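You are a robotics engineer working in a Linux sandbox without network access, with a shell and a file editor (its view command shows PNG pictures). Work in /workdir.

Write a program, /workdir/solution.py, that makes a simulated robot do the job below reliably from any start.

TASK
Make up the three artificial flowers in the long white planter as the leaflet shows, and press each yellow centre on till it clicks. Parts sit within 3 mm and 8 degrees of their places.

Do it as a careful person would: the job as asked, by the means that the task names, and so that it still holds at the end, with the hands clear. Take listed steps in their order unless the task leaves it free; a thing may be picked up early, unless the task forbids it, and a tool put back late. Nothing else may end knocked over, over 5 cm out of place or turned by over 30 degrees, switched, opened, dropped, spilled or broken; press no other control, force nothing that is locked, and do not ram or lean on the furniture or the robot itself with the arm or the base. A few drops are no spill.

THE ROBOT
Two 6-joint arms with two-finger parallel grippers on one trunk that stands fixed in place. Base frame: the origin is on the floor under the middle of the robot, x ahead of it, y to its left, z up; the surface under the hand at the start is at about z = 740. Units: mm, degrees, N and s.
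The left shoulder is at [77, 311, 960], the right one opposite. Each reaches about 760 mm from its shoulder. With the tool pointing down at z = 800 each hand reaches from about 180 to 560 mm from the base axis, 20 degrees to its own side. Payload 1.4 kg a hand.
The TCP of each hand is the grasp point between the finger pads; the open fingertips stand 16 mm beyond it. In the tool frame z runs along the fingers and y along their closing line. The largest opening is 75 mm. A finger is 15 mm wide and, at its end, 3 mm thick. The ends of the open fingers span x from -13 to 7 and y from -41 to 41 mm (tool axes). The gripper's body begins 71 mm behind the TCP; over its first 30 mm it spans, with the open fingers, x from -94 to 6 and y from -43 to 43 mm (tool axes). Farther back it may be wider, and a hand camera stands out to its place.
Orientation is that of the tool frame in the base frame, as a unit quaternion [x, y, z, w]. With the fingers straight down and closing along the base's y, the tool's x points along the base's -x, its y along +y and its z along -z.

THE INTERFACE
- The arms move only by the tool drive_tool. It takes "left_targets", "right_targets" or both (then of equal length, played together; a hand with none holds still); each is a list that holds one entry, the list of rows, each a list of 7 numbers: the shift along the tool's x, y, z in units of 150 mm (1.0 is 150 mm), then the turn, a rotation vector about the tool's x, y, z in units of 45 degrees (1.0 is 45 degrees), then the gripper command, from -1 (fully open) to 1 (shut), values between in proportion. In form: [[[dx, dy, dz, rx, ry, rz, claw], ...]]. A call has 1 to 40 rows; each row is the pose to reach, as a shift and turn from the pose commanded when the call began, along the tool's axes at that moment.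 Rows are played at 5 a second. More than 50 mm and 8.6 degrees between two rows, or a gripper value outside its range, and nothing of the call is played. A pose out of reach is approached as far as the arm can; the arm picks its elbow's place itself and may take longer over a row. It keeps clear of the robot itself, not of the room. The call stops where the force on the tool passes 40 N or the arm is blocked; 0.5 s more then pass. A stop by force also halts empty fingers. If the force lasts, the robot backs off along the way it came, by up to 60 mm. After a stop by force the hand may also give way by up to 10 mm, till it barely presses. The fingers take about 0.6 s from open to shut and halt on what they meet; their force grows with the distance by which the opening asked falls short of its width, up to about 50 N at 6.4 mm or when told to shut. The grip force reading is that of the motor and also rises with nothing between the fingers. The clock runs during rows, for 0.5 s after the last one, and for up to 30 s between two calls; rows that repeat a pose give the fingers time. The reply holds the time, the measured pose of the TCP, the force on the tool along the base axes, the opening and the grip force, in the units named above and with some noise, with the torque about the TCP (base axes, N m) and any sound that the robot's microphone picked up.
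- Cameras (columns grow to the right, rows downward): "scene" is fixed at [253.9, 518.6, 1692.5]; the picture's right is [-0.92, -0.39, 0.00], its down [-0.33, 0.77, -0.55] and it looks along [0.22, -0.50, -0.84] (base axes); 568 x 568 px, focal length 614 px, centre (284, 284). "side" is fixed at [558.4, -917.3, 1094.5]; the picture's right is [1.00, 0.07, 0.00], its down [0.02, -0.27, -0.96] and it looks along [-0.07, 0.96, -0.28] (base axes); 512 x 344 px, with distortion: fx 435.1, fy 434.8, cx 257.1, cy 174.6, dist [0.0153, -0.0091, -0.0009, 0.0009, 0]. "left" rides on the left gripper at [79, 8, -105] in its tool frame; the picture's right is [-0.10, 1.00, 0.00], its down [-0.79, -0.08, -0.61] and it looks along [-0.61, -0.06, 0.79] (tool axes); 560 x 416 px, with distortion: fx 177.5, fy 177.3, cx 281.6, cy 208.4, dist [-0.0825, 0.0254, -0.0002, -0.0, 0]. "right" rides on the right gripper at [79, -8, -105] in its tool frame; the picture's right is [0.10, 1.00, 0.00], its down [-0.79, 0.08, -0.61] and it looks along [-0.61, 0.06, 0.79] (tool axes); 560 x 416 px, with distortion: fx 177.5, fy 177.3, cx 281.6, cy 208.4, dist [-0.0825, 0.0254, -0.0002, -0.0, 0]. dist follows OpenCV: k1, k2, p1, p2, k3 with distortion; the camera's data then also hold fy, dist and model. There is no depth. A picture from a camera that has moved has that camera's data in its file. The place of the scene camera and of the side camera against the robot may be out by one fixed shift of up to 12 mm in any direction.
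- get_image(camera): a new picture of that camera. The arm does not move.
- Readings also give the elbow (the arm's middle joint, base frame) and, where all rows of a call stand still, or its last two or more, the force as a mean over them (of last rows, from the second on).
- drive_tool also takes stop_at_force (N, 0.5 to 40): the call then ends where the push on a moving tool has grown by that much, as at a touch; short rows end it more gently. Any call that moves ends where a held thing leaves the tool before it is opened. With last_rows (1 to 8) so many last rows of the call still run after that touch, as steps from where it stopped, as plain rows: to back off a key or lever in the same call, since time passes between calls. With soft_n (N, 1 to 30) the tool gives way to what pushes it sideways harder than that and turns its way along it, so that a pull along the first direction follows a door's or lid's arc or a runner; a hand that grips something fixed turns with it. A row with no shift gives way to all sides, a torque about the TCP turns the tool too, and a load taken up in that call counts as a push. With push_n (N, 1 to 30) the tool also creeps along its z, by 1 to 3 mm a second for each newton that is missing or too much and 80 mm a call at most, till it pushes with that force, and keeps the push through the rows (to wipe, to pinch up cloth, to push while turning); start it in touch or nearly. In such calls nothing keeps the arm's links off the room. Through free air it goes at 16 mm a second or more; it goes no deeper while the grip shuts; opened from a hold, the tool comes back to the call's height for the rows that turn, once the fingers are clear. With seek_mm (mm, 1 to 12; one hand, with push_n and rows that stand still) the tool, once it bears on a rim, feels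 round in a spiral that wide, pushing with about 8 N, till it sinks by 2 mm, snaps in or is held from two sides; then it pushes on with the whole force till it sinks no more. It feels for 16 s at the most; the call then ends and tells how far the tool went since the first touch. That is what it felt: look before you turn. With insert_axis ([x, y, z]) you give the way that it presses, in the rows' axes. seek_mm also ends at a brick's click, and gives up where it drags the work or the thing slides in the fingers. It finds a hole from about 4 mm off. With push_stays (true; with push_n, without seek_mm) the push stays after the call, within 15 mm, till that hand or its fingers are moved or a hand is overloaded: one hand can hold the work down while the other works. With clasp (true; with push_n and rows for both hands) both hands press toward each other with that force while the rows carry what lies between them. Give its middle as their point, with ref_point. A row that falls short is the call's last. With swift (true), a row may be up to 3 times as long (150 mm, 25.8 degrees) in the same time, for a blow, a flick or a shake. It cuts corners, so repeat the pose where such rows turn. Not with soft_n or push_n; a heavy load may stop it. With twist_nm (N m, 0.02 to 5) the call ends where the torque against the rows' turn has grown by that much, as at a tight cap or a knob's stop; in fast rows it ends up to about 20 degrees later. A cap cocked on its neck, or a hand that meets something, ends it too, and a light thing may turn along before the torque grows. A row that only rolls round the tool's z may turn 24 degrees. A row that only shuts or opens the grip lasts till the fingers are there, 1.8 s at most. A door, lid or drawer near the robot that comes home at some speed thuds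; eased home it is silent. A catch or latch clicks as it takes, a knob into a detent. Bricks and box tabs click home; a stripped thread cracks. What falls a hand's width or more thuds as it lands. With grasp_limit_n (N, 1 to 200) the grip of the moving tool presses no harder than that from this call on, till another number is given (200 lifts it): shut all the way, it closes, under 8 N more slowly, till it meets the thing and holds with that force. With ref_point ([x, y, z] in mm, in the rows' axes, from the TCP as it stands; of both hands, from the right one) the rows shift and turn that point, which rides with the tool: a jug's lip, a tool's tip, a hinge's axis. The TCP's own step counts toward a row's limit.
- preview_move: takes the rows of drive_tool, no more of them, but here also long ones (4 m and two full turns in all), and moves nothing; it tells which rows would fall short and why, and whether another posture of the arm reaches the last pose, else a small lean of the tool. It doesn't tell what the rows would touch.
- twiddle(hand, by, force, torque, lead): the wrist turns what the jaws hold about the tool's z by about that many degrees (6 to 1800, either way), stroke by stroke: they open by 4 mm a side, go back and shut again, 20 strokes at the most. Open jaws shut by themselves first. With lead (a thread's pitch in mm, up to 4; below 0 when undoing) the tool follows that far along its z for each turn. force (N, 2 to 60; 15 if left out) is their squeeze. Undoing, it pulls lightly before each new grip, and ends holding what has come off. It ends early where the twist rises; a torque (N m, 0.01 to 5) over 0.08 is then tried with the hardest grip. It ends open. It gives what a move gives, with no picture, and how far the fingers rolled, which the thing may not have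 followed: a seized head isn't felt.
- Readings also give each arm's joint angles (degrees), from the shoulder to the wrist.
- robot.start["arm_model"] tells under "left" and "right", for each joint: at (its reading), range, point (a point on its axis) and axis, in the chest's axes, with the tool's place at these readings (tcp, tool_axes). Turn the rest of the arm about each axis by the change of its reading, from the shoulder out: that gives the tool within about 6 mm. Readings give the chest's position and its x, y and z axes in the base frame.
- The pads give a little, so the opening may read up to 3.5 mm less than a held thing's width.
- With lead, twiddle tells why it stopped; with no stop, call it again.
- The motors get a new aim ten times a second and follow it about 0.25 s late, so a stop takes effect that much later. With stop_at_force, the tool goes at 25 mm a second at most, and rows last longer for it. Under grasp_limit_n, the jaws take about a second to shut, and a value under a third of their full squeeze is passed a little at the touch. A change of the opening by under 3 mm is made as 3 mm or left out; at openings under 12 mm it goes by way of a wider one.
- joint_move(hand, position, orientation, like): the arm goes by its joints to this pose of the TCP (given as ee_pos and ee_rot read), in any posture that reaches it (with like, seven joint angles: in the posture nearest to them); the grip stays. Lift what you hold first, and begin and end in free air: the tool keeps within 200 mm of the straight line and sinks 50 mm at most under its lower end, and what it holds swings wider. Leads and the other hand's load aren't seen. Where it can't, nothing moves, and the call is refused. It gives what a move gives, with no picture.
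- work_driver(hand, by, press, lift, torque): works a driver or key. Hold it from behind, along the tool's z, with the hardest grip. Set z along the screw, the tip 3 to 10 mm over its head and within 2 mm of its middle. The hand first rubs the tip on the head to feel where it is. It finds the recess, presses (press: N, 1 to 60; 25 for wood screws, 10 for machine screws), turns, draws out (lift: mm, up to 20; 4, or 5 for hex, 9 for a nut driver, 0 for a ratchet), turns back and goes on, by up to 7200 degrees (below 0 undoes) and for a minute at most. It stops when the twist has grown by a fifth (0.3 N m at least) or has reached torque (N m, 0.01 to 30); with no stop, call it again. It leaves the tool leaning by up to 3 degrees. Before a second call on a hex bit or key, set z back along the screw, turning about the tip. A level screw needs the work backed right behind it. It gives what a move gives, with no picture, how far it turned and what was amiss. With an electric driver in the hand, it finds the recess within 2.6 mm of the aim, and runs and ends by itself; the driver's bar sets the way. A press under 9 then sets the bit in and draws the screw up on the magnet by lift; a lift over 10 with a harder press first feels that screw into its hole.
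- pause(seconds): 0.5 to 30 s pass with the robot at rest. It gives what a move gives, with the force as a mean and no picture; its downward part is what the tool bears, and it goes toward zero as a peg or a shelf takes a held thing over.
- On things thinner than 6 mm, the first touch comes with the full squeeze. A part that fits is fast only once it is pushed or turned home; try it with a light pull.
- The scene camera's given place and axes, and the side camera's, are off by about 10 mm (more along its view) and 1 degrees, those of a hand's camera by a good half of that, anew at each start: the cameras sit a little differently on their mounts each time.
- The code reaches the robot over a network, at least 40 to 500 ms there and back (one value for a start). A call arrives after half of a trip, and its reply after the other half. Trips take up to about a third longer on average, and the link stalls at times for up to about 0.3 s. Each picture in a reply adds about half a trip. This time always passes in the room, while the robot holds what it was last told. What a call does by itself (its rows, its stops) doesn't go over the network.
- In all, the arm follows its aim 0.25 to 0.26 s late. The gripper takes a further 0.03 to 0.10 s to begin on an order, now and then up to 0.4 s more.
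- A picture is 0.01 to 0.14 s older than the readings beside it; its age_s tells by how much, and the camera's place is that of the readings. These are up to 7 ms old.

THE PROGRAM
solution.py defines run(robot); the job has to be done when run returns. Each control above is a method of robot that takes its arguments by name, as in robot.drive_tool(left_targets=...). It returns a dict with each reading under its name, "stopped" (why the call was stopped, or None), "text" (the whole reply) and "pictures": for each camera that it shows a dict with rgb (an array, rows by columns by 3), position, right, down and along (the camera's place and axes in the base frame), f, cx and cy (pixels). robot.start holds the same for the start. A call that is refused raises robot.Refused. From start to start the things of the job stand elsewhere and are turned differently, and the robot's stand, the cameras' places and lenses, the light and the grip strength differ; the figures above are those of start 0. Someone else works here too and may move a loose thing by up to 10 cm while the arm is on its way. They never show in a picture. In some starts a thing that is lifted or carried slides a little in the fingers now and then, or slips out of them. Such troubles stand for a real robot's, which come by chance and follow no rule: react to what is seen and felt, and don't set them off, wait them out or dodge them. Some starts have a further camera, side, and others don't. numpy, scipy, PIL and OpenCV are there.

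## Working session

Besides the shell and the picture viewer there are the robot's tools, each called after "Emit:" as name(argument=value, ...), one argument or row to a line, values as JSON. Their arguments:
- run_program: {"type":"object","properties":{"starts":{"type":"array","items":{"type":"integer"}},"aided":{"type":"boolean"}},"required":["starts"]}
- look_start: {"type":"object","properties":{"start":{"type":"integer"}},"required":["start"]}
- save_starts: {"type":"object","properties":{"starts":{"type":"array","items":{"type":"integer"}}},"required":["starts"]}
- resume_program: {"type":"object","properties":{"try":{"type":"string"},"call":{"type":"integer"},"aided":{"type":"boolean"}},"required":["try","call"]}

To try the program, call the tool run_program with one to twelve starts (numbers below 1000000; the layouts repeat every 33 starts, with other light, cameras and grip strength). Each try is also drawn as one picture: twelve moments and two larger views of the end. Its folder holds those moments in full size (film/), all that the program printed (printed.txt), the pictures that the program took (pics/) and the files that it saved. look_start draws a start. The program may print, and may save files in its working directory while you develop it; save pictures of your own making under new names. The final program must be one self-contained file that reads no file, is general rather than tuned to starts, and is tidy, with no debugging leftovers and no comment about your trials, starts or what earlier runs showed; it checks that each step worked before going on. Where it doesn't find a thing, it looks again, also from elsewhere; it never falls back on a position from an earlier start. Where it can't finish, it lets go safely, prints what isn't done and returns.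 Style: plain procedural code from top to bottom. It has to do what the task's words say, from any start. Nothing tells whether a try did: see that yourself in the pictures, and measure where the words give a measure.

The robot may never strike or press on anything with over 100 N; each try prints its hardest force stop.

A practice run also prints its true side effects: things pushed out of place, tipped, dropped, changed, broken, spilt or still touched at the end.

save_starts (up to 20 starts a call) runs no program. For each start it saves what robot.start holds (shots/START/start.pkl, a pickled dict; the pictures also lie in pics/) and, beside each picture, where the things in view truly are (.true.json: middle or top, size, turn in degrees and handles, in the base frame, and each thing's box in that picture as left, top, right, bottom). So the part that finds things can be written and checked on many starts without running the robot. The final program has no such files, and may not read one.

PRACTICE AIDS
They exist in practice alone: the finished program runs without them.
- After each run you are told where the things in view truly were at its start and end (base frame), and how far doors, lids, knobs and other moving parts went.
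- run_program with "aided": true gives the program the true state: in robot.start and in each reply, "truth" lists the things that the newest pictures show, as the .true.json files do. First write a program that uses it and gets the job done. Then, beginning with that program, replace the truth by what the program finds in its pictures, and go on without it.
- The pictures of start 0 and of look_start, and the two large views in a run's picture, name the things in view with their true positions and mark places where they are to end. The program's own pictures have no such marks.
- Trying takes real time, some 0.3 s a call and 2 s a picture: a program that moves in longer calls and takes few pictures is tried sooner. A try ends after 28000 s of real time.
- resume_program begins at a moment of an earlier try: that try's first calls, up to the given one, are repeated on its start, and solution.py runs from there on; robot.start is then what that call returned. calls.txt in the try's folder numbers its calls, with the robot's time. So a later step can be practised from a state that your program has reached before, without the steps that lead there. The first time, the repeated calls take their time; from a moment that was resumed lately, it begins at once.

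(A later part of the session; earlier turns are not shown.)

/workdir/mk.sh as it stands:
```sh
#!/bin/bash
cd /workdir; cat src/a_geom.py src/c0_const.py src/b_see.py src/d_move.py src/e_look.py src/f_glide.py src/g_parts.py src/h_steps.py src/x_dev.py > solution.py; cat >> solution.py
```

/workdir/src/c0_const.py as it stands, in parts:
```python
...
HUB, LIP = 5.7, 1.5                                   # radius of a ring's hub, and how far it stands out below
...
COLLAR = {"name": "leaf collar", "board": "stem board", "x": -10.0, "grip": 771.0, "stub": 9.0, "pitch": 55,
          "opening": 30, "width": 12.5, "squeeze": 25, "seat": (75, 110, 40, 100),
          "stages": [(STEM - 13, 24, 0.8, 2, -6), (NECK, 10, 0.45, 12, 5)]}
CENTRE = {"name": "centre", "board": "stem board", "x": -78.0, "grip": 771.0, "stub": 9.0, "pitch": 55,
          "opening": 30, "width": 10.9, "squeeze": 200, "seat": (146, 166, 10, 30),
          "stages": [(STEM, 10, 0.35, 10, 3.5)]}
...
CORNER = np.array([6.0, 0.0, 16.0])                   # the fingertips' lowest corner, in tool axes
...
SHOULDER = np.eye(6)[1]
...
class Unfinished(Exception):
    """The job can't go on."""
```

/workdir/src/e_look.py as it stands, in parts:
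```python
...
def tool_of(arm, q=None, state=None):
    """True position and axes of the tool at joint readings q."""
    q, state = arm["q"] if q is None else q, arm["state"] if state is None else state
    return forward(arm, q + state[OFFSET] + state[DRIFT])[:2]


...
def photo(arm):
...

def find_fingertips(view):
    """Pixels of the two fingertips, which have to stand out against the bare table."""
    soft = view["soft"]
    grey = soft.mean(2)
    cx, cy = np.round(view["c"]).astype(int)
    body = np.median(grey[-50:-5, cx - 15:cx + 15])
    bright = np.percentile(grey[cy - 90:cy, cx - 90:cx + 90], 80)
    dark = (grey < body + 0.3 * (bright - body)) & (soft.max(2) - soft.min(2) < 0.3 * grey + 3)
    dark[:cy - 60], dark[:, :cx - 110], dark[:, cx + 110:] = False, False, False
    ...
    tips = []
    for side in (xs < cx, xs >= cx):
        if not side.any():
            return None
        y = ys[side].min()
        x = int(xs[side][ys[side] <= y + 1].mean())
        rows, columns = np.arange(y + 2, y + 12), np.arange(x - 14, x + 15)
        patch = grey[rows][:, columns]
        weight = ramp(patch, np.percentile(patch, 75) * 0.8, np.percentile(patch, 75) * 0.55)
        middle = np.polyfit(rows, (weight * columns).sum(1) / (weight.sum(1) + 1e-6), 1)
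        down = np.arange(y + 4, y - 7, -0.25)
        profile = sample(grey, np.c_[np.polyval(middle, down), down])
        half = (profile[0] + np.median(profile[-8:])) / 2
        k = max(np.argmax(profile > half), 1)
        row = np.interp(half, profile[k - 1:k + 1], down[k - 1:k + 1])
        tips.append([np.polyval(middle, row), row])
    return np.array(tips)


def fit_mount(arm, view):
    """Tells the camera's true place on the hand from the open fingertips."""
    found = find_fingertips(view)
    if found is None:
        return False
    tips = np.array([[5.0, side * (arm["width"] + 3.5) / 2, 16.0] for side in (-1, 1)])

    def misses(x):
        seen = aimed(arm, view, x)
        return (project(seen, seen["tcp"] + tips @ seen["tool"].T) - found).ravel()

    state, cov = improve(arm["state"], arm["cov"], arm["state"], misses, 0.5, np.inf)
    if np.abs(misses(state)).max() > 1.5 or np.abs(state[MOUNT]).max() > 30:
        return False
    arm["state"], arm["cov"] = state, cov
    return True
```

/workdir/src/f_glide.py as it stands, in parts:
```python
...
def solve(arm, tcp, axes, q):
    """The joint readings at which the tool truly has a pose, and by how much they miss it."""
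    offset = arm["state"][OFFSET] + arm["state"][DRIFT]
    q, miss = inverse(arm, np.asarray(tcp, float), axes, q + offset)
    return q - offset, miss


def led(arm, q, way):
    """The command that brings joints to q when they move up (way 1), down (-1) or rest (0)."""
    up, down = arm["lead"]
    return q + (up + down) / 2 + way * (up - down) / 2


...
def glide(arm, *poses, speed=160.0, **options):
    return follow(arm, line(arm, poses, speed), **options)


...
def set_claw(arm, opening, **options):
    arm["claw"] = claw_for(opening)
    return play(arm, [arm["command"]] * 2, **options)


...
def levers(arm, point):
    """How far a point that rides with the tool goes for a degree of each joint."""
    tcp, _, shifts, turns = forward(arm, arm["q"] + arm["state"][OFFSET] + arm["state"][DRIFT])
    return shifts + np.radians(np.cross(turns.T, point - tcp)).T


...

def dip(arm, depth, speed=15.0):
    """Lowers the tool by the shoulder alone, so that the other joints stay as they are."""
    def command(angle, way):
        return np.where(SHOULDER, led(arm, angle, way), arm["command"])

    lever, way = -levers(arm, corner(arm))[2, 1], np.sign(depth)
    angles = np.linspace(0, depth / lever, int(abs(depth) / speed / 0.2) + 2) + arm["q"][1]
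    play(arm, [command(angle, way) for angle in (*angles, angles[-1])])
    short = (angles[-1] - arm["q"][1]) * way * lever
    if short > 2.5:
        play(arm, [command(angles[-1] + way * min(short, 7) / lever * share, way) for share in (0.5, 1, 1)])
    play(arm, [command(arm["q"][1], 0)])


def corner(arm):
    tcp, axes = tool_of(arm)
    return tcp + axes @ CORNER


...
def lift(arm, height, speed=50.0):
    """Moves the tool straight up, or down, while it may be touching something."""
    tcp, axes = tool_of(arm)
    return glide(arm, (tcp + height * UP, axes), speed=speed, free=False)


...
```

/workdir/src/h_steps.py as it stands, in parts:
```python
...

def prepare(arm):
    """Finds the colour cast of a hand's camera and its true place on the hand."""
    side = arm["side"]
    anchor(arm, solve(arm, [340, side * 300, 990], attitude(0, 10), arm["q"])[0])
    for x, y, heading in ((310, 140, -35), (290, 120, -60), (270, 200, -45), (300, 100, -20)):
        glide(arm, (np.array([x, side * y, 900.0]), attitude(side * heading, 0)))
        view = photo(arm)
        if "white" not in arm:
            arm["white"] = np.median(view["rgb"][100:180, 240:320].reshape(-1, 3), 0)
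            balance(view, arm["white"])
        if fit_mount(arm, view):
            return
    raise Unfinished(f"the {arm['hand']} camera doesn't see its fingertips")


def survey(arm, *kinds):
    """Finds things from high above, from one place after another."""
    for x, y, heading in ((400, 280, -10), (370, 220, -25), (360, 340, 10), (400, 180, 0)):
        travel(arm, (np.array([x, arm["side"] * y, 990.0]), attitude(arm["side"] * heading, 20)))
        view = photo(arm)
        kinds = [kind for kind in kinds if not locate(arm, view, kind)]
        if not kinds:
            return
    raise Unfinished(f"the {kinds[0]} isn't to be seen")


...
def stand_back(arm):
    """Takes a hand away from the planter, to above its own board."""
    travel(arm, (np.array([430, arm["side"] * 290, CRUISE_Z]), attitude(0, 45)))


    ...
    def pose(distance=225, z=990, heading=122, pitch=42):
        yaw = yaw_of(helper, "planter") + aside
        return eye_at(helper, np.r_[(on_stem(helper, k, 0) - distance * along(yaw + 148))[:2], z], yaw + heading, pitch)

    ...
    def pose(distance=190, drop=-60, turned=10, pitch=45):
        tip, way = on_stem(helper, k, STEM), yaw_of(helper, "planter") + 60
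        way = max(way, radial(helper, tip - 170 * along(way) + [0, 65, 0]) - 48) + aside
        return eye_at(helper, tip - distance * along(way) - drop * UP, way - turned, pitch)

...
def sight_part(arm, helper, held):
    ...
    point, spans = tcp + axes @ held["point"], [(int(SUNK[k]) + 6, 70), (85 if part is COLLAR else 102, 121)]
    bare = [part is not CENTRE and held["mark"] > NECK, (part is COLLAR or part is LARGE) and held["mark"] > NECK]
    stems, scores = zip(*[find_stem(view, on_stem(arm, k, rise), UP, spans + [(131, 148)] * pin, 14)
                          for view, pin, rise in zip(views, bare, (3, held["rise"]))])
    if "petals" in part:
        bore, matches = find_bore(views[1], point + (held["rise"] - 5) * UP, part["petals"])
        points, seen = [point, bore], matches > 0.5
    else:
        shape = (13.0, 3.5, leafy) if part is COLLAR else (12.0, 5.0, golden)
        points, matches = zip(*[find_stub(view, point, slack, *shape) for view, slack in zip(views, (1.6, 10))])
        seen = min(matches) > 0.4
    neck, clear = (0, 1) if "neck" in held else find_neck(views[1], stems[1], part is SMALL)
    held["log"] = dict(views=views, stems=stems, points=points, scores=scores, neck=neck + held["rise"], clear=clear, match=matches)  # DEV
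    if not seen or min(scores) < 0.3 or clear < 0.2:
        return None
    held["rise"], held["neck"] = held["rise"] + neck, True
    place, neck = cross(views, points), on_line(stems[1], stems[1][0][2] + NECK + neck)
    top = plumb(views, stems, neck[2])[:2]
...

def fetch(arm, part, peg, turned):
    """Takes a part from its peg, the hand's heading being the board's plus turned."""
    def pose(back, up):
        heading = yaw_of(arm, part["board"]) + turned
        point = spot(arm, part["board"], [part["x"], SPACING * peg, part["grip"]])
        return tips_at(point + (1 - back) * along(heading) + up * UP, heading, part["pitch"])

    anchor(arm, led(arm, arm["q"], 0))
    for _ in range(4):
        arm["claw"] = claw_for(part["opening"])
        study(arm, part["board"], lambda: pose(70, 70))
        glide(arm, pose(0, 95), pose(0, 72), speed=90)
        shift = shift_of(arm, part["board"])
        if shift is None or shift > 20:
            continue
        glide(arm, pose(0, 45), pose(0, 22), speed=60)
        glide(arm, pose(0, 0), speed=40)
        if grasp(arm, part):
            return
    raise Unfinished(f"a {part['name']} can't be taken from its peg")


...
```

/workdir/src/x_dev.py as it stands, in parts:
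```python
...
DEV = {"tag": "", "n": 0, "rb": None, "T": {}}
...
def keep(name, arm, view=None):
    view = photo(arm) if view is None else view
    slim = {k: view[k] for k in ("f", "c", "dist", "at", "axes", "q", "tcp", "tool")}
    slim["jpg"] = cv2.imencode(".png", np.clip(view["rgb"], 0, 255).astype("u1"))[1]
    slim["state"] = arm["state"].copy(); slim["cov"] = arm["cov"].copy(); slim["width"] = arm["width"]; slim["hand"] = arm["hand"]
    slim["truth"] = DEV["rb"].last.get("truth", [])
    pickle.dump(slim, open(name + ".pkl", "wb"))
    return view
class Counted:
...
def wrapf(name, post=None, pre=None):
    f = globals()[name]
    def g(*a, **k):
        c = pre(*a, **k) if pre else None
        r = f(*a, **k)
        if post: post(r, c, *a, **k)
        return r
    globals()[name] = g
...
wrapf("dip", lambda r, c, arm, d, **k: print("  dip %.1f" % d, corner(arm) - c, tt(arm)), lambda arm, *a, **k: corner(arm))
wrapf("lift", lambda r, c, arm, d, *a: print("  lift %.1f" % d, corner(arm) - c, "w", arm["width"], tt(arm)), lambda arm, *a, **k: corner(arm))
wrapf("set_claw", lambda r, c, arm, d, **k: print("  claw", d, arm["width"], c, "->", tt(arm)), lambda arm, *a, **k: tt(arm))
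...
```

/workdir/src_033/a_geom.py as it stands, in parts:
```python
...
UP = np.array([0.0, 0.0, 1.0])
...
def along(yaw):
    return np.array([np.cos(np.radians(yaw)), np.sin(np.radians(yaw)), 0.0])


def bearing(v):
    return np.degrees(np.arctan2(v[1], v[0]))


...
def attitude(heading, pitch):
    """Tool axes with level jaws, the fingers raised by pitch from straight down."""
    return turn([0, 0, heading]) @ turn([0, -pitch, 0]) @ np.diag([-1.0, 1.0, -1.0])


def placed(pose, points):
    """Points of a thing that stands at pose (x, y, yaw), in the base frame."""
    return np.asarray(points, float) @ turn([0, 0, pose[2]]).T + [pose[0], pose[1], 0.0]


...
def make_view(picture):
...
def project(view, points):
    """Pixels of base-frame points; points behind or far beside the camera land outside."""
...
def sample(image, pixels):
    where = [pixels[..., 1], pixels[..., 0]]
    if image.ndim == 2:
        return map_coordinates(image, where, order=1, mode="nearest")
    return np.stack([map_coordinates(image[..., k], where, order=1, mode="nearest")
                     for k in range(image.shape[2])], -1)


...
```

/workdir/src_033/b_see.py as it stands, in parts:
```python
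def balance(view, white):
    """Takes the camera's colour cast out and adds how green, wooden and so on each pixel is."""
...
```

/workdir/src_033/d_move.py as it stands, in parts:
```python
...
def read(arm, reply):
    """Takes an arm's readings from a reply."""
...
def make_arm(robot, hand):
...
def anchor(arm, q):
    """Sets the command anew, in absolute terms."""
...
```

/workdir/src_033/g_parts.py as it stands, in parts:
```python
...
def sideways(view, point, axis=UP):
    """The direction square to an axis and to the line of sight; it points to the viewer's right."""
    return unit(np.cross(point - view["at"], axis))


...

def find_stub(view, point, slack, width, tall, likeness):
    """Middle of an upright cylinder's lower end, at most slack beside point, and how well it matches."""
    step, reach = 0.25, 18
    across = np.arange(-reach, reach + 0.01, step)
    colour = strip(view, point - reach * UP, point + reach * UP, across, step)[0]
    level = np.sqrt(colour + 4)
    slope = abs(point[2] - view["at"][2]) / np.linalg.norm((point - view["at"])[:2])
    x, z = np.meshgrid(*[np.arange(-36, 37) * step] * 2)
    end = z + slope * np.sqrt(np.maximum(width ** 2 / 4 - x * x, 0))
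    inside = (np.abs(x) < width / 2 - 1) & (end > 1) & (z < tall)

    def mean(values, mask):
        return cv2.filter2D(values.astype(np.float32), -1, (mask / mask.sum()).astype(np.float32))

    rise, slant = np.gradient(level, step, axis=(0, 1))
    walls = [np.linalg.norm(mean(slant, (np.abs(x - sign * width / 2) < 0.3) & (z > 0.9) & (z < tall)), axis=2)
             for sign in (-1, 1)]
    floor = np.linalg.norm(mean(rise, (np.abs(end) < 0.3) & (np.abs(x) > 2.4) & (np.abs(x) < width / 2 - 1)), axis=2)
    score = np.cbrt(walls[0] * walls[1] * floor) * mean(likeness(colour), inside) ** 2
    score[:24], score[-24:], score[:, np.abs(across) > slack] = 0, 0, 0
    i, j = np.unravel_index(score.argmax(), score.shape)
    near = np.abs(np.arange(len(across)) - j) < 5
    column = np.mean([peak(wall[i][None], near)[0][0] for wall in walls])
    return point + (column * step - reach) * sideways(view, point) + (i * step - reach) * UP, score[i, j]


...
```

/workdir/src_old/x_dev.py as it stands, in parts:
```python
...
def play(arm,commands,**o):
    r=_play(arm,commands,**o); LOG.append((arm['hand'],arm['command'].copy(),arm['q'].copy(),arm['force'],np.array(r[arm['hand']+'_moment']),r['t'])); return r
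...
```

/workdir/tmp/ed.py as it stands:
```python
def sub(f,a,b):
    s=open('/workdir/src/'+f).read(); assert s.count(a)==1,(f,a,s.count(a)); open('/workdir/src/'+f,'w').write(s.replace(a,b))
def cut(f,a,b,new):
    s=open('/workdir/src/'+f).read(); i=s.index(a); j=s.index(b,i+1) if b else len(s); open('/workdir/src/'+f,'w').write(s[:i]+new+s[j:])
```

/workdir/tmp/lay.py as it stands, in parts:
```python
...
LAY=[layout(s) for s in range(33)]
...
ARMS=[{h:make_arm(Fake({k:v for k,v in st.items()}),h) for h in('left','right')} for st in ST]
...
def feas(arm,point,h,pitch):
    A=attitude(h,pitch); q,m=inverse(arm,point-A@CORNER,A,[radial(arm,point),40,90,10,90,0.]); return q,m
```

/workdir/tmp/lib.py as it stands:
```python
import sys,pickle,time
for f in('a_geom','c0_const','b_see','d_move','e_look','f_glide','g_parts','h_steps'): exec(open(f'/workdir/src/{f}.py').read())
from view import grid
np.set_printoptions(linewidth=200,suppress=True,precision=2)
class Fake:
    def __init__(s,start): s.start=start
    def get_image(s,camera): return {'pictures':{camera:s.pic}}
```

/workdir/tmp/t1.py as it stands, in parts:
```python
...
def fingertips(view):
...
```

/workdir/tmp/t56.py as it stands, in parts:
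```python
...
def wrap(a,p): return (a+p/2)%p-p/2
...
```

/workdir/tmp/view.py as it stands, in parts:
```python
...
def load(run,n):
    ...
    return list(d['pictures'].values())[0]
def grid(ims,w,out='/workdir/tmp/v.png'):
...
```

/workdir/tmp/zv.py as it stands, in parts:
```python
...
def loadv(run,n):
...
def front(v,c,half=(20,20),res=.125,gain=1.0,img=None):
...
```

View /workdir/tmp/v.png

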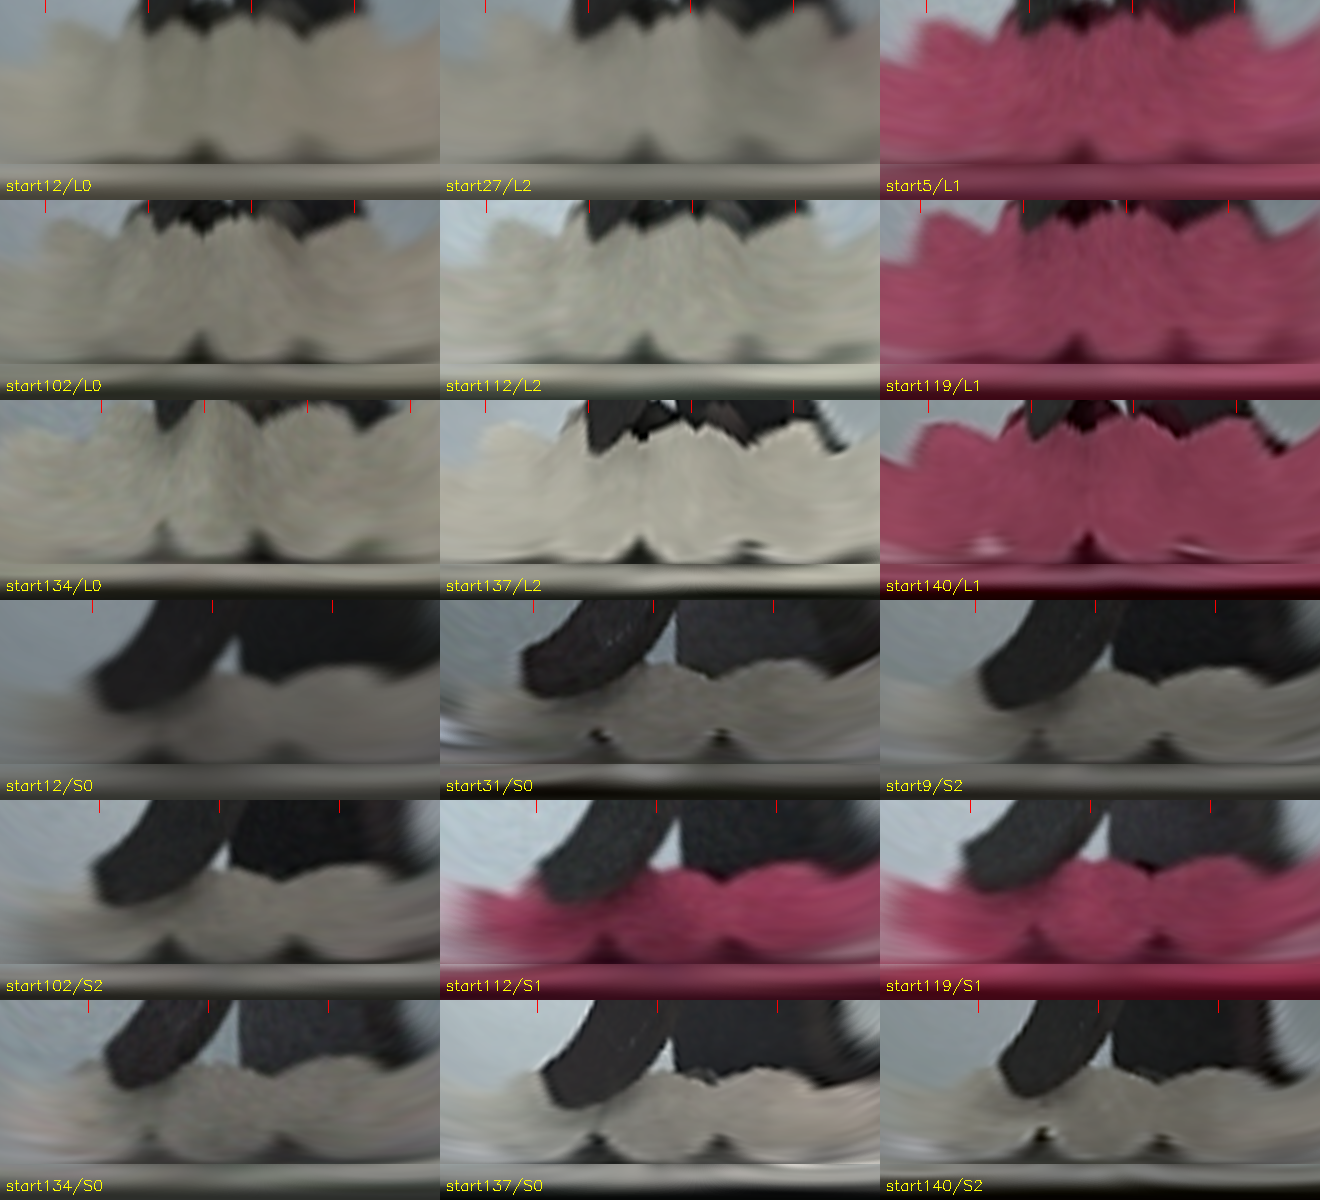

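```bash
cd /workdir/tmp && cat > t61.py <<'E'
from zv import *
D=pickle.load(open('/tmp/bores.pkl','rb'))
for d in D: d[2]['soft']=d[2]['soft'].astype('f4'); d[2]['g']=d[2]['soft'].mean(2); d[2]['g0']=d[2]['rgb'].mean(2)
def est(w,b,p,r0,r1,slope,nper,key,lip=LIP):
    per=360/p; face=bearing(w['at']-b)
    t=np.linspace(-per*nper/2,per*nper/2,61)
    r,a=np.meshgrid(np.arange(r0,r1,.3),np.radians(face+t),indexing='ij')
    P=b+np.stack([r*np.cos(a),r*np.sin(a),lip+(r-HUB)*slope],-1)
    g=np.log(sample(w[key],project(w,P))+4); c=(g*np.hanning(61)*np.exp(1j*p*a)).mean()
    return np.degrees(np.angle(c))/p,abs(c)
for p in (7,6):
  for r0,r1,slope,nper,key in [(6.3,9,.5,2,'g'),(6.3,9,.5,2,'g0'),(6.3,9,.5,3,'g'),(6.3,8,.33,2,'g0'),(6.3,8,.33,3,'g0'),(7,10,.5,2,'g0'),(7,10,.8,2,'g0'),(6.3,10,.8,3,'g0'),(6.3,9,1.1,2,'g0')]:
    R=np.array([(wrap((x:=est(w,b,p,r0,r1,slope,nper,key))[0]-yaw,360/p),x[1]) for n,i,w,b,yaw,q,e in D if q==p])
    print(p,r0,r1,slope,nper,key,len(R),'%.2f %.2f'%(R[:,0].mean(),R[:,0].std()),np.percentile(R[:,0],[0,2,98,100]).round(1),np.percentile(R[:,1],[0,50]).round(3))
E
python t61.py
```

```text
7 6.3 9 0.5 2 g 127 0.63 2.20 [-5.6 -4.   5.1  6.2] [0.03 0.06]
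7 6.3 9 0.5 2 g0 127 0.58 2.24 [-5.7 -4.1  5.2  6.3] [0.03 0.08]
7 6.3 9 0.5 3 g 127 0.30 2.21 [-5.9 -4.2  4.7  5.8] [0.02 0.04]
7 6.3 8 0.33 2 g0 127 0.93 2.38 [-5.8 -4.2  5.9  7.1] [0.05 0.1 ]
7 6.3 8 0.33 3 g0 127 0.73 2.39 [-6.4 -4.2  5.5  7. ] [0.04 0.08]
7 7 10 0.5 2 g0 127 0.36 2.10 [-5.6 -3.9  4.6  5.4] [0.02 0.06]
7 7 10 0.8 2 g0 127 -0.36 2.19 [-6.8 -4.8  3.8  4.9] [0.01 0.04]
7 6.3 10 0.8 3 g0 127 0.45 2.28 [-6.2 -4.2  4.9  5.8] [0.01 0.04]
7 6.3 9 1.1 2 g0 127 -0.32 2.34 [-7.  -5.2  4.5  5.2] [0.02 0.05]
6 6.3 9 0.5 2 g 121 1.48 2.73 [-5.5 -4.3  7.1  8.2] [0.02 0.05]
6 6.3 9 0.5 2 g0 121 1.55 2.57 [-4.9 -3.9  6.8  8.3] [0.03 0.06]
6 6.3 9 0.5 3 g 121 2.10 2.32 [-4.5 -2.   6.9  9. ] [0.03 0.05]
6 6.3 8 0.33 2 g0 121 1.50 2.82 [-5.9 -4.7  6.5  8.9] [0.03 0.07]
6 6.3 8 0.33 3 g0 121 1.93 2.49 [-5.7 -2.9  6.9  9.5] [0.04 0.07]
6 7 10 0.5 2 g0 121 1.60 2.53 [-5.3 -3.4  7.   7.7] [0.03 0.06]
6 7 10 0.8 2 g0 121 1.84 2.54 [-5.3 -3.   7.2  8.7] [0.02 0.05]
6 6.3 10 0.8 3 g0 121 2.23 2.36 [-3.8 -2.   7.4  8.7] [0.03 0.06]
6 6.3 9 1.1 2 g0 121 1.81 2.49 [-4.9 -2.6  7.1  8.5] [0.02 0.05]
```

```bash
cd /workdir/tmp && cat lay.py | head -50; cat > t62.py <<'E'
from zv import *
import json
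from PIL import Image
old=find_fingertips
src=open('/workdir/src/e_look.py').read(); src=src[src.index('def find_fingertips'):src.index('def fit_mount')]
exec(src.replace('''np.percentile(patch, 75) * 0.55)
''','''np.percentile(patch, 75) * 0.55)
        weight *= np.abs(columns - x) < (rows - y + 3)[:, None]
''').replace('def find_fingertips','def new'))
for d in sorted(glob.glob('/workdir/runs/03[0234]_*')):
  for h in ('left','right'):
    f=sorted(glob.glob(d+f'/pics/*_{h}.png'))
    if len(f)<2: continue
    f=[x for x in f if json.load(open(x[:-3]+'json'))['position'][2]<1020 and x[-13:-10]!='000' and '000_' not in x]
    if not f: continue
    f=f[0]; j=json.load(open(f[:-3]+'json'))
    j['rgb']=np.array(Image.open(f).convert('RGB')); v=make_view(j)
    balance(v,np.median(v["rgb"][100:180, 240:320].reshape(-1, 3), 0)); a,b=old(v),new(v)
    if np.abs(a-b).max()>.15: print(d[14:],f[-13:],a.ravel(),(b-a).ravel())
E
python t62.py
```

```text
from zv import *
import json
def layout(s):
    T={}
    for f in glob.glob(f'/workdir/shots/{s}/pics/*.true.json'):
        for t in json.load(open(f))['things']: T[(t['name'],tuple(t['centre']))]=t
    T=list(T.values()); g=lambda n:[t for t in T if n in t['name']]
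    p=g('planter')[0]; c=g('collar'); r=g('large petal')
    cy=c[0]['yaw']; cm=np.mean([t['centre'] for t in c],0)+10*along(cy)
    ry=r[0]['yaw']-90; rm=np.mean([t['centre'] for t in r],0)-42.5*along(ry)
    return {'planter':np.r_[p['centre'][:2],p['yaw']],'stem board':np.r_[cm[:2],cy],'ring board':np.r_[rm[:2],ry]}
LAY=[layout(s) for s in range(33)]
ST=[pickle.load(open(f'/workdir/shots/{s}/start.pkl','rb')) for s in range(33)]
ARMS=[{h:make_arm(Fake({k:v for k,v in st.items()}),h) for h in('left','right')} for st in ST]
del ST
CORNER=np.array([6.,0,16])
def feas(arm,point,h,pitch):
    A=attitude(h,pitch); q,m=inverse(arm,point-A@CORNER,A,[radial(arm,point),40,90,10,90,0.]); return q,m
030_start12 /003_left.png [235.9  191.15 332.32 181.97] [ 0.    0.   -0.3   0.05]
030_start2 /003_left.png [218.95 193.72 326.98 184.78] [ 0.    0.   -0.58  0.28]
030_start2 010_right.png [226.81 179.17 324.98 187.47] [ 0.    0.   -0.29  0.1 ]
030_start27 /003_left.png [232.06 201.35 329.59 193.26] [ 0.    0.   -0.62  0.23]
030_start5 /003_left.png [231.29 190.69 332.73 181.96] [ 0.    0.   -0.53  0.14]
030_start9 010_right.png [224.21 179.38 334.52 188.87] [ 0.45  0.17 -0.18  0.01]
032_start109 010_right.png [243.44 192.26 341.68 200.22] [-0.14 -0.26 -0.05  0.01]
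032_start112 010_right.png [228.   187.52 325.21 195.12] [-0.24 -0.08  0.    0.  ]
032_start116 010_right.png [228.68 178.21 330.95 186.92] [ 0.    0.   -0.32  0.08]
032_start119 /003_left.png [241.32 189.03 337.33 181.18] [ 0.    0.   -0.42  0.07]
032_start124 010_right.png [232.84 185.2  330.84 193.58] [ 0.04  0.   -0.26  0.07]
033_start109 003_right.png [243.48 192.35 341.67 200.22] [-0.24 -0.4  -0.05  0.01]
033_start124 003_right.png [232.82 185.16 330.77 193.6 ] [ 0.    0.   -0.26  0.07]
033_start2 003_right.png [226.84 179.14 324.99 187.49] [ 0.    0.   -0.3   0.11]
033_start9 003_right.png [224.34 179.45 334.52 188.86] [ 0.31  0.12 -0.19  0.01]
034_start132 /003_left.png [227.03 189.58 331.29 180.44] [ 0.06  0.02 -0.16  0.01]
034_start134 /003_left.png [226.44 184.67 326.83 175.77] [ 0.01  0.   -0.64  0.29]
034_start136 /003_left.png [230.87 191.44 332.82 183.03] [ 0.    0.   -0.45  0.14]
034_start139 /003_left.png [236.18 190.4  336.15 181.16] [ 0.    0.   -0.22  0.03]
034_start141 /003_left.png [234.34 196.61 332.93 188.76] [ 0.    0.   -0.66  0.39]
034_start141 010_right.png [235.75 197.02 331.62 203.63] [ 4.44 -1.59  0.    0.  ]
034_start142 /003_left.png [233.73 190.49 333.72 183.75] [ 0.    0.   -0.38  0.09]
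```

```bash
cd /workdir/tmp && cat > t63.py <<'E'
from lay import *
for t in (-18,-22):
  Q=[];M=[]
  for L,A in zip(LAY,ARMS):
    a=A['left']
    for up,back in ((0,0),(70,70),(95,0)):
        h=L['stem board'][2]+t; q,m=feas(a,placed(L['stem board'],[-10,70,771+up])-back*along(h),h,55); Q.append(q); M.append(m)
    for z,back in ((840,0),(930,0),(970,60)):
        h=L['planter'][2]+90+t; q,m=feas(a,placed(L['planter'],[-70,0,z])-back*along(h),h,57); Q.append(q); M.append(m)
  print(t,np.max(M),np.min(Q,0),np.max(Q,0))
print(a['limits'].T)
E
python t63.py; python - <<'E'
from ed import *
cut('h_steps.py','def prepare(','def survey(','''def prepare(arm):
    """Finds the colour cast of a hand's camera and its true place on the hand."""
    side, found = arm["side"], []
    anchor(arm, solve(arm, [340, side * 300, 990], attitude(0, 10), arm["q"])[0])
    for x, y, heading in ((310, 140, -35), (290, 120, -60), (270, 200, -45), (300, 100, -20), (320, 170, -50)):
        glide(arm, (np.array([x, side * y, 900.0]), attitude(side * heading, 0)))
        view = photo(arm)
        if "white" not in arm:
            arm["white"] = np.median(view["rgb"][100:180, 240:320].reshape(-1, 3), 0)
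            balance(view, arm["white"])
        found.append(find_fingertips(view))
        print("  tips", np.round(found[-1], 2).ravel().tolist() if found[-1] is not None else None); keep(f"tips_{arm['hand']}{len(found)}", arm, view)  # DEV
    found = [tips for tips in found if tips is not None]
    if not found or not fit_mount(arm, view, np.median(found, 0)):
        raise Unfinished(f"the {arm['hand']} camera doesn't see its fingertips")


''')
sub('e_look.py','''def fit_mount(arm, view):
    """Tells the camera's true place on the hand from the open fingertips."""
    found = find_fingertips(view)
    if found is None:
        return False
''','''def fit_mount(arm, view, found):
    """Tells the camera's true place on the hand from the pixels of the open fingertips."""
''')
cut('f_glide.py','def dip(','def corner(','''def shoulder_at(arm, angle, way):
    return np.where(SHOULDER, led(arm, angle, way), arm["command"])


def dip(arm, depth, speed=15.0):
    """Lowers the tool by the shoulder alone, so that the other joints stay as they are."""
    lever, way = -levers(arm, corner(arm))[2, 1], np.sign(depth)
    angles = np.linspace(0, depth / lever, int(abs(depth) / speed / 0.2) + 2) + arm["q"][1]
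    play(arm, [shoulder_at(arm, angle, way) for angle in (*angles, angles[-1])])
    short = (angles[-1] - arm["q"][1]) * way * lever
    if short > 2.5:
        play(arm, [shoulder_at(arm, angles[-1] + way * min(short, 7) / lever * share, way) for share in (0.5, 1, 1)])
    play(arm, [shoulder_at(arm, arm["q"][1], 0)])


def creep(arm, depth):
    """Dips by a few millimetres exactly: the command grows till the readings tell that the tool is there."""
    lever, way = -levers(arm, corner(arm))[2, 1], np.sign(depth)
    goal = arm["q"][1] + depth / lever
    for extra in np.arange(-0.45, 0.8, 0.15):
        if (goal - arm["q"][1]) * way * lever < 0.7:
            break
        play(arm, [shoulder_at(arm, goal + way * extra, way)])
    play(arm, [shoulder_at(arm, arm["q"][1], 0)])


''')
sub('h_steps.py','''        glide(arm, pose(0, 0), speed=40)
        if grasp(arm, part):''','''        glide(arm, pose(0, 0), speed=40)
        level_with(arm, part)
        if grasp(arm, part):''')
sub('h_steps.py','''def fetch(arm''','''def level_with(arm, part):
    """Sets the open fingertips at the right height beside a part on its peg."""
    excess = corner(arm)[2] - part["grip"]
    if "shape" in part:
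        view = photo(arm)  # DEV
        base, match = find_stub(view, corner(arm) - part["stub"] * UP, 6, *part["shape"])
        print("  LEVEL %.1f %.1f match %.2f side %.1f" % (excess, corner(arm)[2] - part["stub"] - base[2], match, (base - corner(arm)) @ sideways(view, base))); keep(DEV["tag"] + "_v", arm, view)  # DEV
        if match > 0.4:
            excess = corner(arm)[2] - part["stub"] - base[2]
    if abs(excess) > 1:
        creep(arm, np.clip(excess, -5, 5))


def fetch(arm''')
sub('h_steps.py','''        shape = (13.0, 3.5, leafy) if part is COLLAR else (12.0, 5.0, golden)
        points, matches = zip(*[find_stub(view, point, slack, *shape)''','''        points, matches = zip(*[find_stub(view, point, slack, *part["shape"])''')
sub('c0_const.py','"seat": (75, 110, 40, 100),','"seat": (75, 110, 40, 100), "shape": (13.0, 3.5, "leafy"),')
sub('c0_const.py','"seat": (146, 166, 10, 30),','"seat": (146, 166, 10, 30), "shape": (12.0, 5.0, "golden"),')
sub('g_parts.py','def find_stub(view, point, slack, width, tall, likeness):','def find_stub(view, point, slack, width, tall, hue):')
sub('g_parts.py','mean(likeness(colour), inside)','mean((leafy if hue == "leafy" else golden)(colour), inside)')
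sub('x_dev.py','wrapf("lift",','wrapf("creep", lambda r, c, arm, d: print("  creep %.1f" % d, corner(arm) - c[0], "calls", DEV["rb"].n - c[1]), lambda arm, *a, **k: (corner(arm), DEV["rb"].n))\nwrapf("lift",')
E
cd .. && ./mk.sh <<'E'
def grasp(arm, part):
    set_claw(arm, 0, grasp_limit_n=part["squeeze"]); play(arm, [arm["command"]] * 3)
    v = keep(DEV["tag"] + "_g", arm)
    if "shape" in part:
        base, match = find_stub(v, corner(arm) - part["stub"] * UP, 1.6, *part["shape"]); print("  HELD %.1f %.2f" % (corner(arm)[2] - base[2], match))
    lift(arm, 5); set_claw(arm, part["opening"]); lift(arm, 30)
    return True
def run(robot):
    sys.stdout = open("out.txt", "w", buffering=1)
    rb = Counted(robot); L, R = make_arm(rb, "left"), make_arm(rb, "right")
    for arm, board in ((L, "stem board"), (R, "ring board")):
        prepare(arm); print("mount", arm["state"][12:18]); survey(arm, "planter", board)
    for k in range(3):
        DEV["tag"] = f"C{k}"; print("=====", DEV["tag"]); stand_back(L); fetch(L, COLLAR, k - 1, (-22, 0, -22)[k])
    for k in range(3):
        DEV["tag"] = f"Y{k}"; print("=====", DEV["tag"]); stand_back(L); fetch(L, CENTRE, k - 1, 0)
E
python -c "import solution"
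```

```text
-18 0.002995531823271493 [-28.79   6.48  79.13 -37.69  37.34 -66.63] [ 42.68  52.66 143.51  33.92 117.72  19.95]
-22 0.002891828649108135 [-29.86   5.86  73.31 -37.18  36.13 -73.6 ] [ 41.01  54.64 141.91  43.28 113.19  16.16]
[[-148.  -88.    2.  -88.    2. -118.]
 [ 173.  118.  175.   88.  178.  118.]]
```

Emit:
run_program(
  starts=[132,136,141,142],
  aided=true,
)

```text
start 132: the program ran to its end; ended at 192 s after 136 calls; force stops 0; side effects: none; picture: runs/035_start132/film.png
truly, at the start (base frame, mm): flower planter middle [531.0, -54.0, 770.0], turned -84.0 degrees; flower stem middle [647.0, 335.0, 819.0], turned 60.0 degrees; leaf collar middle [587.0, 371.0, 772.0], turned -30.0 degrees; large petal ring middle [570.0, -323.0, 756.0], turned 93.0 degrees; small petal ring middle [489.0, -398.0, 757.0], turned 93.0 degrees; flower stem middle [612.0, 275.0, 819.0], turned 60.0 degrees; leaf collar middle [552.0, 310.0, 772.0], turned -30.0 degrees; large petal ring middle [574.0, -393.0, 756.0], turned 93.0 degrees; small petal ring middle [482.0, -258.0, 757.0], turned 93.0 degrees; flower stem middle [577.0, 215.0, 819.0], turned 60.0 degrees; leaf collar middle [516.0, 250.0, 772.0], turned -30.0 degrees; large petal ring middle [567.0, -253.0, 756.0], turned 93.0 degrees; small petal ring middle [485.0, -328.0, 757.0], turned 93.0 degrees; flower centre middle [528.0, 405.0, 770.0], turned 60.0 degrees; flower centre middle [493.0, 345.0, 770.0], turned 60.0 degrees; flower centre middle [458.0, 285.0, 770.0], turned 60.0 degrees
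truly, at the end (base frame, mm): flower planter middle [531.0, -54.0, 770.0], turned -84.0 degrees; flower stem middle [648.0, 336.0, 819.0], turned 60.0 degrees; leaf collar middle [587.0, 371.0, 772.0], turned -30.0 degrees; large petal ring middle [570.0, -323.0, 756.0], turned 93.0 degrees; small petal ring middle [489.0, -398.0, 757.0], turned 93.0 degrees; flower stem middle [613.0, 276.0, 819.0], turned 60.0 degrees; leaf collar middle [552.0, 311.0, 772.0], turned -33.0 degrees; large petal ring middle [574.0, -393.0, 756.0], turned 93.0 degrees; small petal ring middle [482.0, -258.0, 757.0], turned 93.0 degrees; flower stem middle [577.0, 215.0, 819.0], turned 60.0 degrees; leaf collar middle [516.0, 251.0, 772.0], turned -30.0 degrees; large petal ring middle [567.0, -253.0, 756.0], turned 93.0 degrees; small petal ring middle [485.0, -328.0, 757.0], turned 93.0 degrees; flower centre middle [529.0, 405.0, 770.0], turned 60.0 degrees; flower centre middle [493.0, 346.0, 770.0], turned 60.0 degrees; flower centre middle [458.0, 285.0, 770.0], turned 60.0 degrees

start 136: the program ran to its end; ended at 204 s after 143 calls; force stops 0; side effects: none; picture: runs/035_start136/film.png
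truly, at the start (base frame, mm): flower planter middle [531.0, -31.0, 770.0], turned -93.0 degrees; flower stem middle [611.0, 378.0, 819.0], turned 94.0 degrees; leaf collar middle [541.0, 373.0, 772.0], turned 4.0 degrees; large petal ring middle [585.0, -309.0, 756.0], turned 90.0 degrees; small petal ring middle [500.0, -380.0, 757.0], turned 90.0 degrees; flower stem middle [616.0, 308.0, 819.0], turned 94.0 degrees; leaf collar middle [546.0, 303.0, 772.0], turned 4.0 degrees; large petal ring middle [585.0, -379.0, 756.0], turned 90.0 degrees; small petal ring middle [500.0, -240.0, 757.0], turned 90.0 degrees; flower stem middle [621.0, 238.0, 819.0], turned 94.0 degrees; leaf collar middle [551.0, 233.0, 772.0], turned 4.0 degrees; large petal ring middle [585.0, -239.0, 756.0], turned 90.0 degrees; small petal ring middle [500.0, -310.0, 757.0], turned 90.0 degrees; flower centre middle [473.0, 368.0, 770.0], turned 94.0 degrees; flower centre middle [478.0, 299.0, 770.0], turned 94.0 degrees; flower centre middle [483.0, 229.0, 770.0], turned 94.0 degrees
truly, at the end (base frame, mm): flower planter middle [531.0, -31.0, 770.0], turned -93.0 degrees; flower stem middle [611.0, 379.0, 819.0], turned 94.0 degrees; leaf collar middle [541.0, 374.0, 772.0], turned 6.0 degrees; large petal ring middle [585.0, -309.0, 756.0], turned 90.0 degrees; small petal ring middle [500.0, -380.0, 757.0], turned 90.0 degrees; flower stem middle [616.0, 309.0, 819.0], turned 94.0 degrees; leaf collar middle [546.0, 304.0, 772.0], turned 4.0 degrees; large petal ring middle [585.0, -379.0, 756.0], turned 90.0 degrees; small petal ring middle [500.0, -240.0, 757.0], turned 90.0 degrees; flower stem middle [621.0, 240.0, 819.0], turned 94.0 degrees; leaf collar middle [551.0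, 235.0, 772.0], turned 5.0 degrees; large petal ring middle [585.0, -239.0, 756.0], turned 90.0 degrees; small petal ring middle [500.0, -310.0, 757.0], turned 90.0 degrees; flower centre middle [473.0, 370.0, 770.0], turned 93.0 degrees; flower centre middle [479.0, 300.0, 770.0], turned 98.0 degrees; flower centre middle [483.0, 231.0, 770.0], turned 96.0 degrees

start 141: the program ran to its end; ended at 192 s after 129 calls; force stops 0; side effects: none; picture: runs/035_start141/film.png
truly, at the start (base frame, mm): flower planter middle [520.0, -57.0, 770.0], turned -92.0 degrees; flower stem middle [623.0, 348.0, 819.0], turned 79.0 degrees; leaf collar middle [555.0, 361.0, 772.0], turned -11.0 degrees; large petal ring middle [576.0, -317.0, 756.0], turned 92.0 degrees; small petal ring middle [494.0, -391.0, 757.0], turned 92.0 degrees; flower stem middle [610.0, 279.0, 819.0], turned 79.0 degrees; leaf collar middle [541.0, 292.0, 772.0], turned -11.0 degrees; large petal ring middle [579.0, -387.0, 756.0], turned 92.0 degrees; small petal ring middle [488.0, -252.0, 757.0], turned 92.0 degrees; flower stem middle [597.0, 210.0, 819.0], turned 79.0 degrees; leaf collar middle [528.0, 223.0, 772.0], turned -11.0 degrees; large petal ring middle [573.0, -247.0, 756.0], turned 92.0 degrees; small petal ring middle [491.0, -322.0, 757.0], turned 92.0 degrees; flower centre middle [488.0, 374.0, 770.0], turned 79.0 degrees; flower centre middle [475.0, 305.0, 770.0], turned 79.0 degrees; flower centre middle [462.0, 236.0, 770.0], turned 79.0 degrees
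truly, at the end (base frame, mm): flower planter middle [520.0, -57.0, 770.0], turned -92.0 degrees; flower stem middle [623.0, 348.0, 819.0], turned 79.0 degrees; leaf collar middle [554.0, 361.0, 772.0], turned -11.0 degrees; large petal ring middle [576.0, -317.0, 756.0], turned 92.0 degrees; small petal ring middle [494.0, -391.0, 757.0], turned 92.0 degrees; flower stem middle [610.0, 279.0, 819.0], turned 79.0 degrees; leaf collar middle [541.0, 291.0, 772.0], turned -11.0 degrees; large petal ring middle [579.0, -387.0, 756.0], turned 92.0 degrees; small petal ring middle [488.0, -252.0, 757.0], turned 92.0 degrees; flower stem middle [597.0, 210.0, 819.0], turned 79.0 degrees; leaf collar middle [528.0, 224.0, 772.0], turned -11.0 degrees; large petal ring middle [573.0, -247.0, 756.0], turned 92.0 degrees; small petal ring middle [491.0, -322.0, 757.0], turned 92.0 degrees; flower centre middle [487.0, 374.0, 770.0], turned 79.0 degrees; flower centre middle [475.0, 305.0, 770.0], turned 79.0 degrees; flower centre middle [461.0, 236.0, 770.0], turned 79.0 degrees

start 142: the program ran to its end; ended at 212 s after 137 calls; force stops 0; side effects: none; picture: runs/035_start142/film.png
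truly, at the start (base frame, mm): flower planter middle [531.0, -56.0, 770.0], turned -97.0 degrees; flower stem middle [619.0, 396.0, 819.0], turned 91.0 degrees; leaf collar middle [549.0, 394.0, 772.0], turned 1.0 degrees; large petal ring middle [572.0, -322.0, 756.0], turned 93.0 degrees; small petal ring middle [491.0, -397.0, 757.0], turned 93.0 degrees; flower stem middle [621.0, 326.0, 819.0], turned 91.0 degrees; leaf collar middle [551.0, 324.0, 772.0], turned 1.0 degrees; large petal ring middle [576.0, -392.0, 756.0], turned 93.0 degrees; small petal ring middle [483.0, -258.0, 757.0], turned 93.0 degrees; flower stem middle [623.0, 256.0, 819.0], turned 91.0 degrees; leaf collar middle [553.0, 254.0, 772.0], turned 1.0 degrees; large petal ring middle [568.0, -252.0, 756.0], turned 93.0 degrees; small petal ring middle [487.0, -327.0, 757.0], turned 93.0 degrees; flower centre middle [481.0, 393.0, 770.0], turned 91.0 degrees; flower centre middle [483.0, 323.0, 770.0], turned 91.0 degrees; flower centre middle [485.0, 253.0, 770.0], turned 91.0 degrees
truly, at the end (base frame, mm): flower planter middle [531.0, -56.0, 770.0], turned -97.0 degrees; flower stem middle [619.0, 396.0, 819.0], turned 91.0 degrees; leaf collar middle [549.0, 394.0, 772.0], turned 1.0 degrees; large petal ring middle [572.0, -322.0, 756.0], turned 93.0 degrees; small petal ring middle [491.0, -397.0, 757.0], turned 93.0 degrees; flower stem middle [621.0, 326.0, 819.0], turned 91.0 degrees; leaf collar middle [551.0, 324.0, 772.0], turned 1.0 degrees; large petal ring middle [576.0, -392.0, 756.0], turned 93.0 degrees; small petal ring middle [483.0, -258.0, 757.0], turned 93.0 degrees; flower stem middle [623.0, 256.0, 819.0], turned 91.0 degrees; leaf collar middle [552.0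, 253.0, 772.0], turned 2.0 degrees; large petal ring middle [568.0, -252.0, 756.0], turned 93.0 degrees; small petal ring middle [487.0, -327.0, 757.0], turned 93.0 degrees; flower centre middle [481.0, 392.0, 770.0], turned 91.0 degrees; flower centre middle [482.0, 322.0, 770.0], turned 91.0 degrees; flower centre middle [484.0, 252.0, 770.0], turned 91.0 degrees
```

```bash
cd /workdir && for s in 132 136 141 142; do echo "## $s"; grep -E "tips" runs/035_start$s/out.txt | tr -d ' tips' | tr '\n' ' '; echo; grep -E "=====|LEVEL|creep|HELD|claw 0|NOTE" runs/035_start$s/out.txt | sed 's/ stem(.*//; s/claw 0 \([0-9.]*\) .*/w \1/; s/  */ /g' | tr '\n' ' ' | sed 's/=====/\n/g'; echo; done; cd tmp; cat > t64.py <<'E'
from zv import *
ims=[]
for s in (132,136,141,142):
  for tag in ('C0','C1','C2','Y0','Y1','Y2'):
    v=loadv(f'035_start{s}/',tag+'_v'); c=v['tcp']+v['tool']@CORNER; part=COLLAR if tag[0]=='C' else CENTRE
    b,m=find_stub(v,c-9*UP,6,*part['shape'])
    im=front(v,c-3*UP,(26,20),.2,1.0); im=(255*(im/255.)**.7).astype('u1'); cv2.putText(im,f'{s}{tag} {m:.2f}',(5,15),0,.5,(0,255,255),1)
    cv2.drawMarker(im,(int(130+5*(b-c)@sideways(v,c)),int(85+5*(c[2]-b[2]))),(0,0,255),0,8); ims.append(im)
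grid(ims,6)
E
python t64.py
```

```text
## 132
[227.03,189.58,331.29,180.44] [227.07,189.58,331.26,180.47] [227.1,189.61,331.33,180.45] [227.0,189.56,331.48,180.43] [227.02,189.6,331.35,180.41] [223.09,187.27,321.5,193.83] [222.66,187.14,321.64,193.81] [222.74,187.2,321.58,193.78] [222.67,187.18,321.55,193.81] [223.31,187.47,321.58,193.77] 

 C0  LEVEL -0.1 -0.2 match 3.03 side 2.0  w 11.8  HELD 9.2 2.88 
 C1  LEVEL -0.7 -9.5 match 1.26 side -5.2  creep -5.0 [1.9 0.2 4.2] calls 9  w 0.0  HELD 4.5 0.52 
 C2  LEVEL 0.3 -0.5 match 3.06 side -0.4  w 12.0  HELD 8.5 2.93 
 Y0  LEVEL -1.6 -1.5 match 2.17 side 0.4  creep -1.5 [1.6 0.5 3.2] calls 5  w 10.5  HELD 11.2 1.88 
 Y1  LEVEL 0.1 0.0 match 2.06 side 0.5  w 10.7  HELD 9.2 2.01 
 Y2  LEVEL 0.6 0.2 match 2.15 side -0.8  w 10.7  HELD 9.5 1.89 
## 136
[230.87,191.44,332.83,183.04] [230.95,191.38,332.7,183.11] [230.92,191.38,332.7,183.08] [230.97,191.45,332.81,183.01] [230.9,191.39,332.8,183.01] [226.83,183.78,326.26,191.73] [172.39,175.23,326.29,191.72] [226.76,183.76,326.28,191.74] [226.83,183.77,326.32,191.75] [226.4,183.72,326.3,191.72] 

 C0  LEVEL -0.6 -0.5 match 3.75 side 2.8  w 11.8  HELD 8.2 3.80 
 C1  LEVEL -1.0 -11.2 match 1.25 side -5.1  creep -5.0 [ 1.7 -0.6 3.4] calls 7  w 0.0  HELD 2.0 0.86 
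 C2  LEVEL -1.3 -2.0 match 3.65 side 2.6  creep -2.0 [0.2 0.7 0.8] calls 6  w 11.9  HELD 7.8 3.27 
 Y0  LEVEL -0.4 -2.0 match 2.77 side 1.9  creep -2.0 [0.6 0.1 0.6] calls 4  w 10.7  HELD 7.8 2.27 
 Y1  LEVEL 2.1 0.8 match 2.93 side 0.8  w 0.0  HELD 16.8 2.64 
 Y2  LEVEL 0.0 -3.0 match 2.77 side 1.5  creep -3.0 [0.8 0.1 1.5] calls 4  w 10.7  HELD 7.5 2.33 
## 141
[234.34,196.61,332.94,188.77] [234.34,196.54,332.9,188.76] [234.3,196.57,332.92,188.75] [234.34,196.59,332.91,188.73] [234.31,196.55,332.94,188.75] [235.91,196.79,331.64,203.63] [171.02,163.3,372.38,152.0] [239.34,194.84,331.6,203.63] [240.0,195.28,331.64,203.62] [233.76,198.1,331.52,203.67] 

 C0  LEVEL 0.7 0.8 match 4.78 side 0.9  w 11.9  HELD 9.8 4.48 
 C1  LEVEL 0.5 -11.8 match 0.51 side -3.7  creep -5.0 [ 1.9 -0.8 4.8] calls 7  w 0.0  HELD -0.2 1.10 
 C2  LEVEL 0.2 -0.2 match 4.59 side -0.8  w 11.9  HELD 8.8 4.18 
 Y0  LEVEL 0.3 1.0 match 3.17 side -0.8  w 10.8  HELD 10.0 2.91 
 Y1  LEVEL 0.1 0.2 match 2.91 side 0.1  w 10.8  HELD 9.2 2.52 
 Y2  LEVEL -0.4 -0.2 match 2.96 side 0.2  w 10.8  HELD 8.8 2.68 
## 142
[233.73,190.49,333.72,183.75] [233.74,190.45,333.77,183.78] [233.73,190.48,333.78,183.72] [233.73,190.48,333.73,183.74] [233.71,190.49,333.81,183.74] [234.89,181.18,330.39,190.27] [175.3,166.5,330.49,190.28] [234.78,181.11,330.4,190.29] [234.69,181.12,330.43,190.26] [234.89,181.15,330.45,190.28] 

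 C0  LEVEL 0.2 -0.2 match 3.55 side 0.3  w 11.9  HELD 9.0 3.50 
 C1  LEVEL 1.1 -12.0 match 0.86 side -2.4  creep -5.0 [1.8 1. 4.5] calls 7  w 0.0  HELD 3.8 0.71 
 C2  LEVEL -1.3 -2.2 match 3.48 side -1.6  creep -2.2 [1. 0.2 1.9] calls 8  w 11.6  HELD 9.2 3.16 
 Y0  LEVEL 1.1 0.5 match 3.01 side 0.5  w 10.9  HELD 9.5 2.56 
 Y1  LEVEL 0.5 0.0 match 2.77 side 0.1  w 10.9  HELD 9.0 2.48 
 Y2  LEVEL 1.5 1.0 match 2.95 side 0.2  w 10.9  HELD 10.2 2.33 
```

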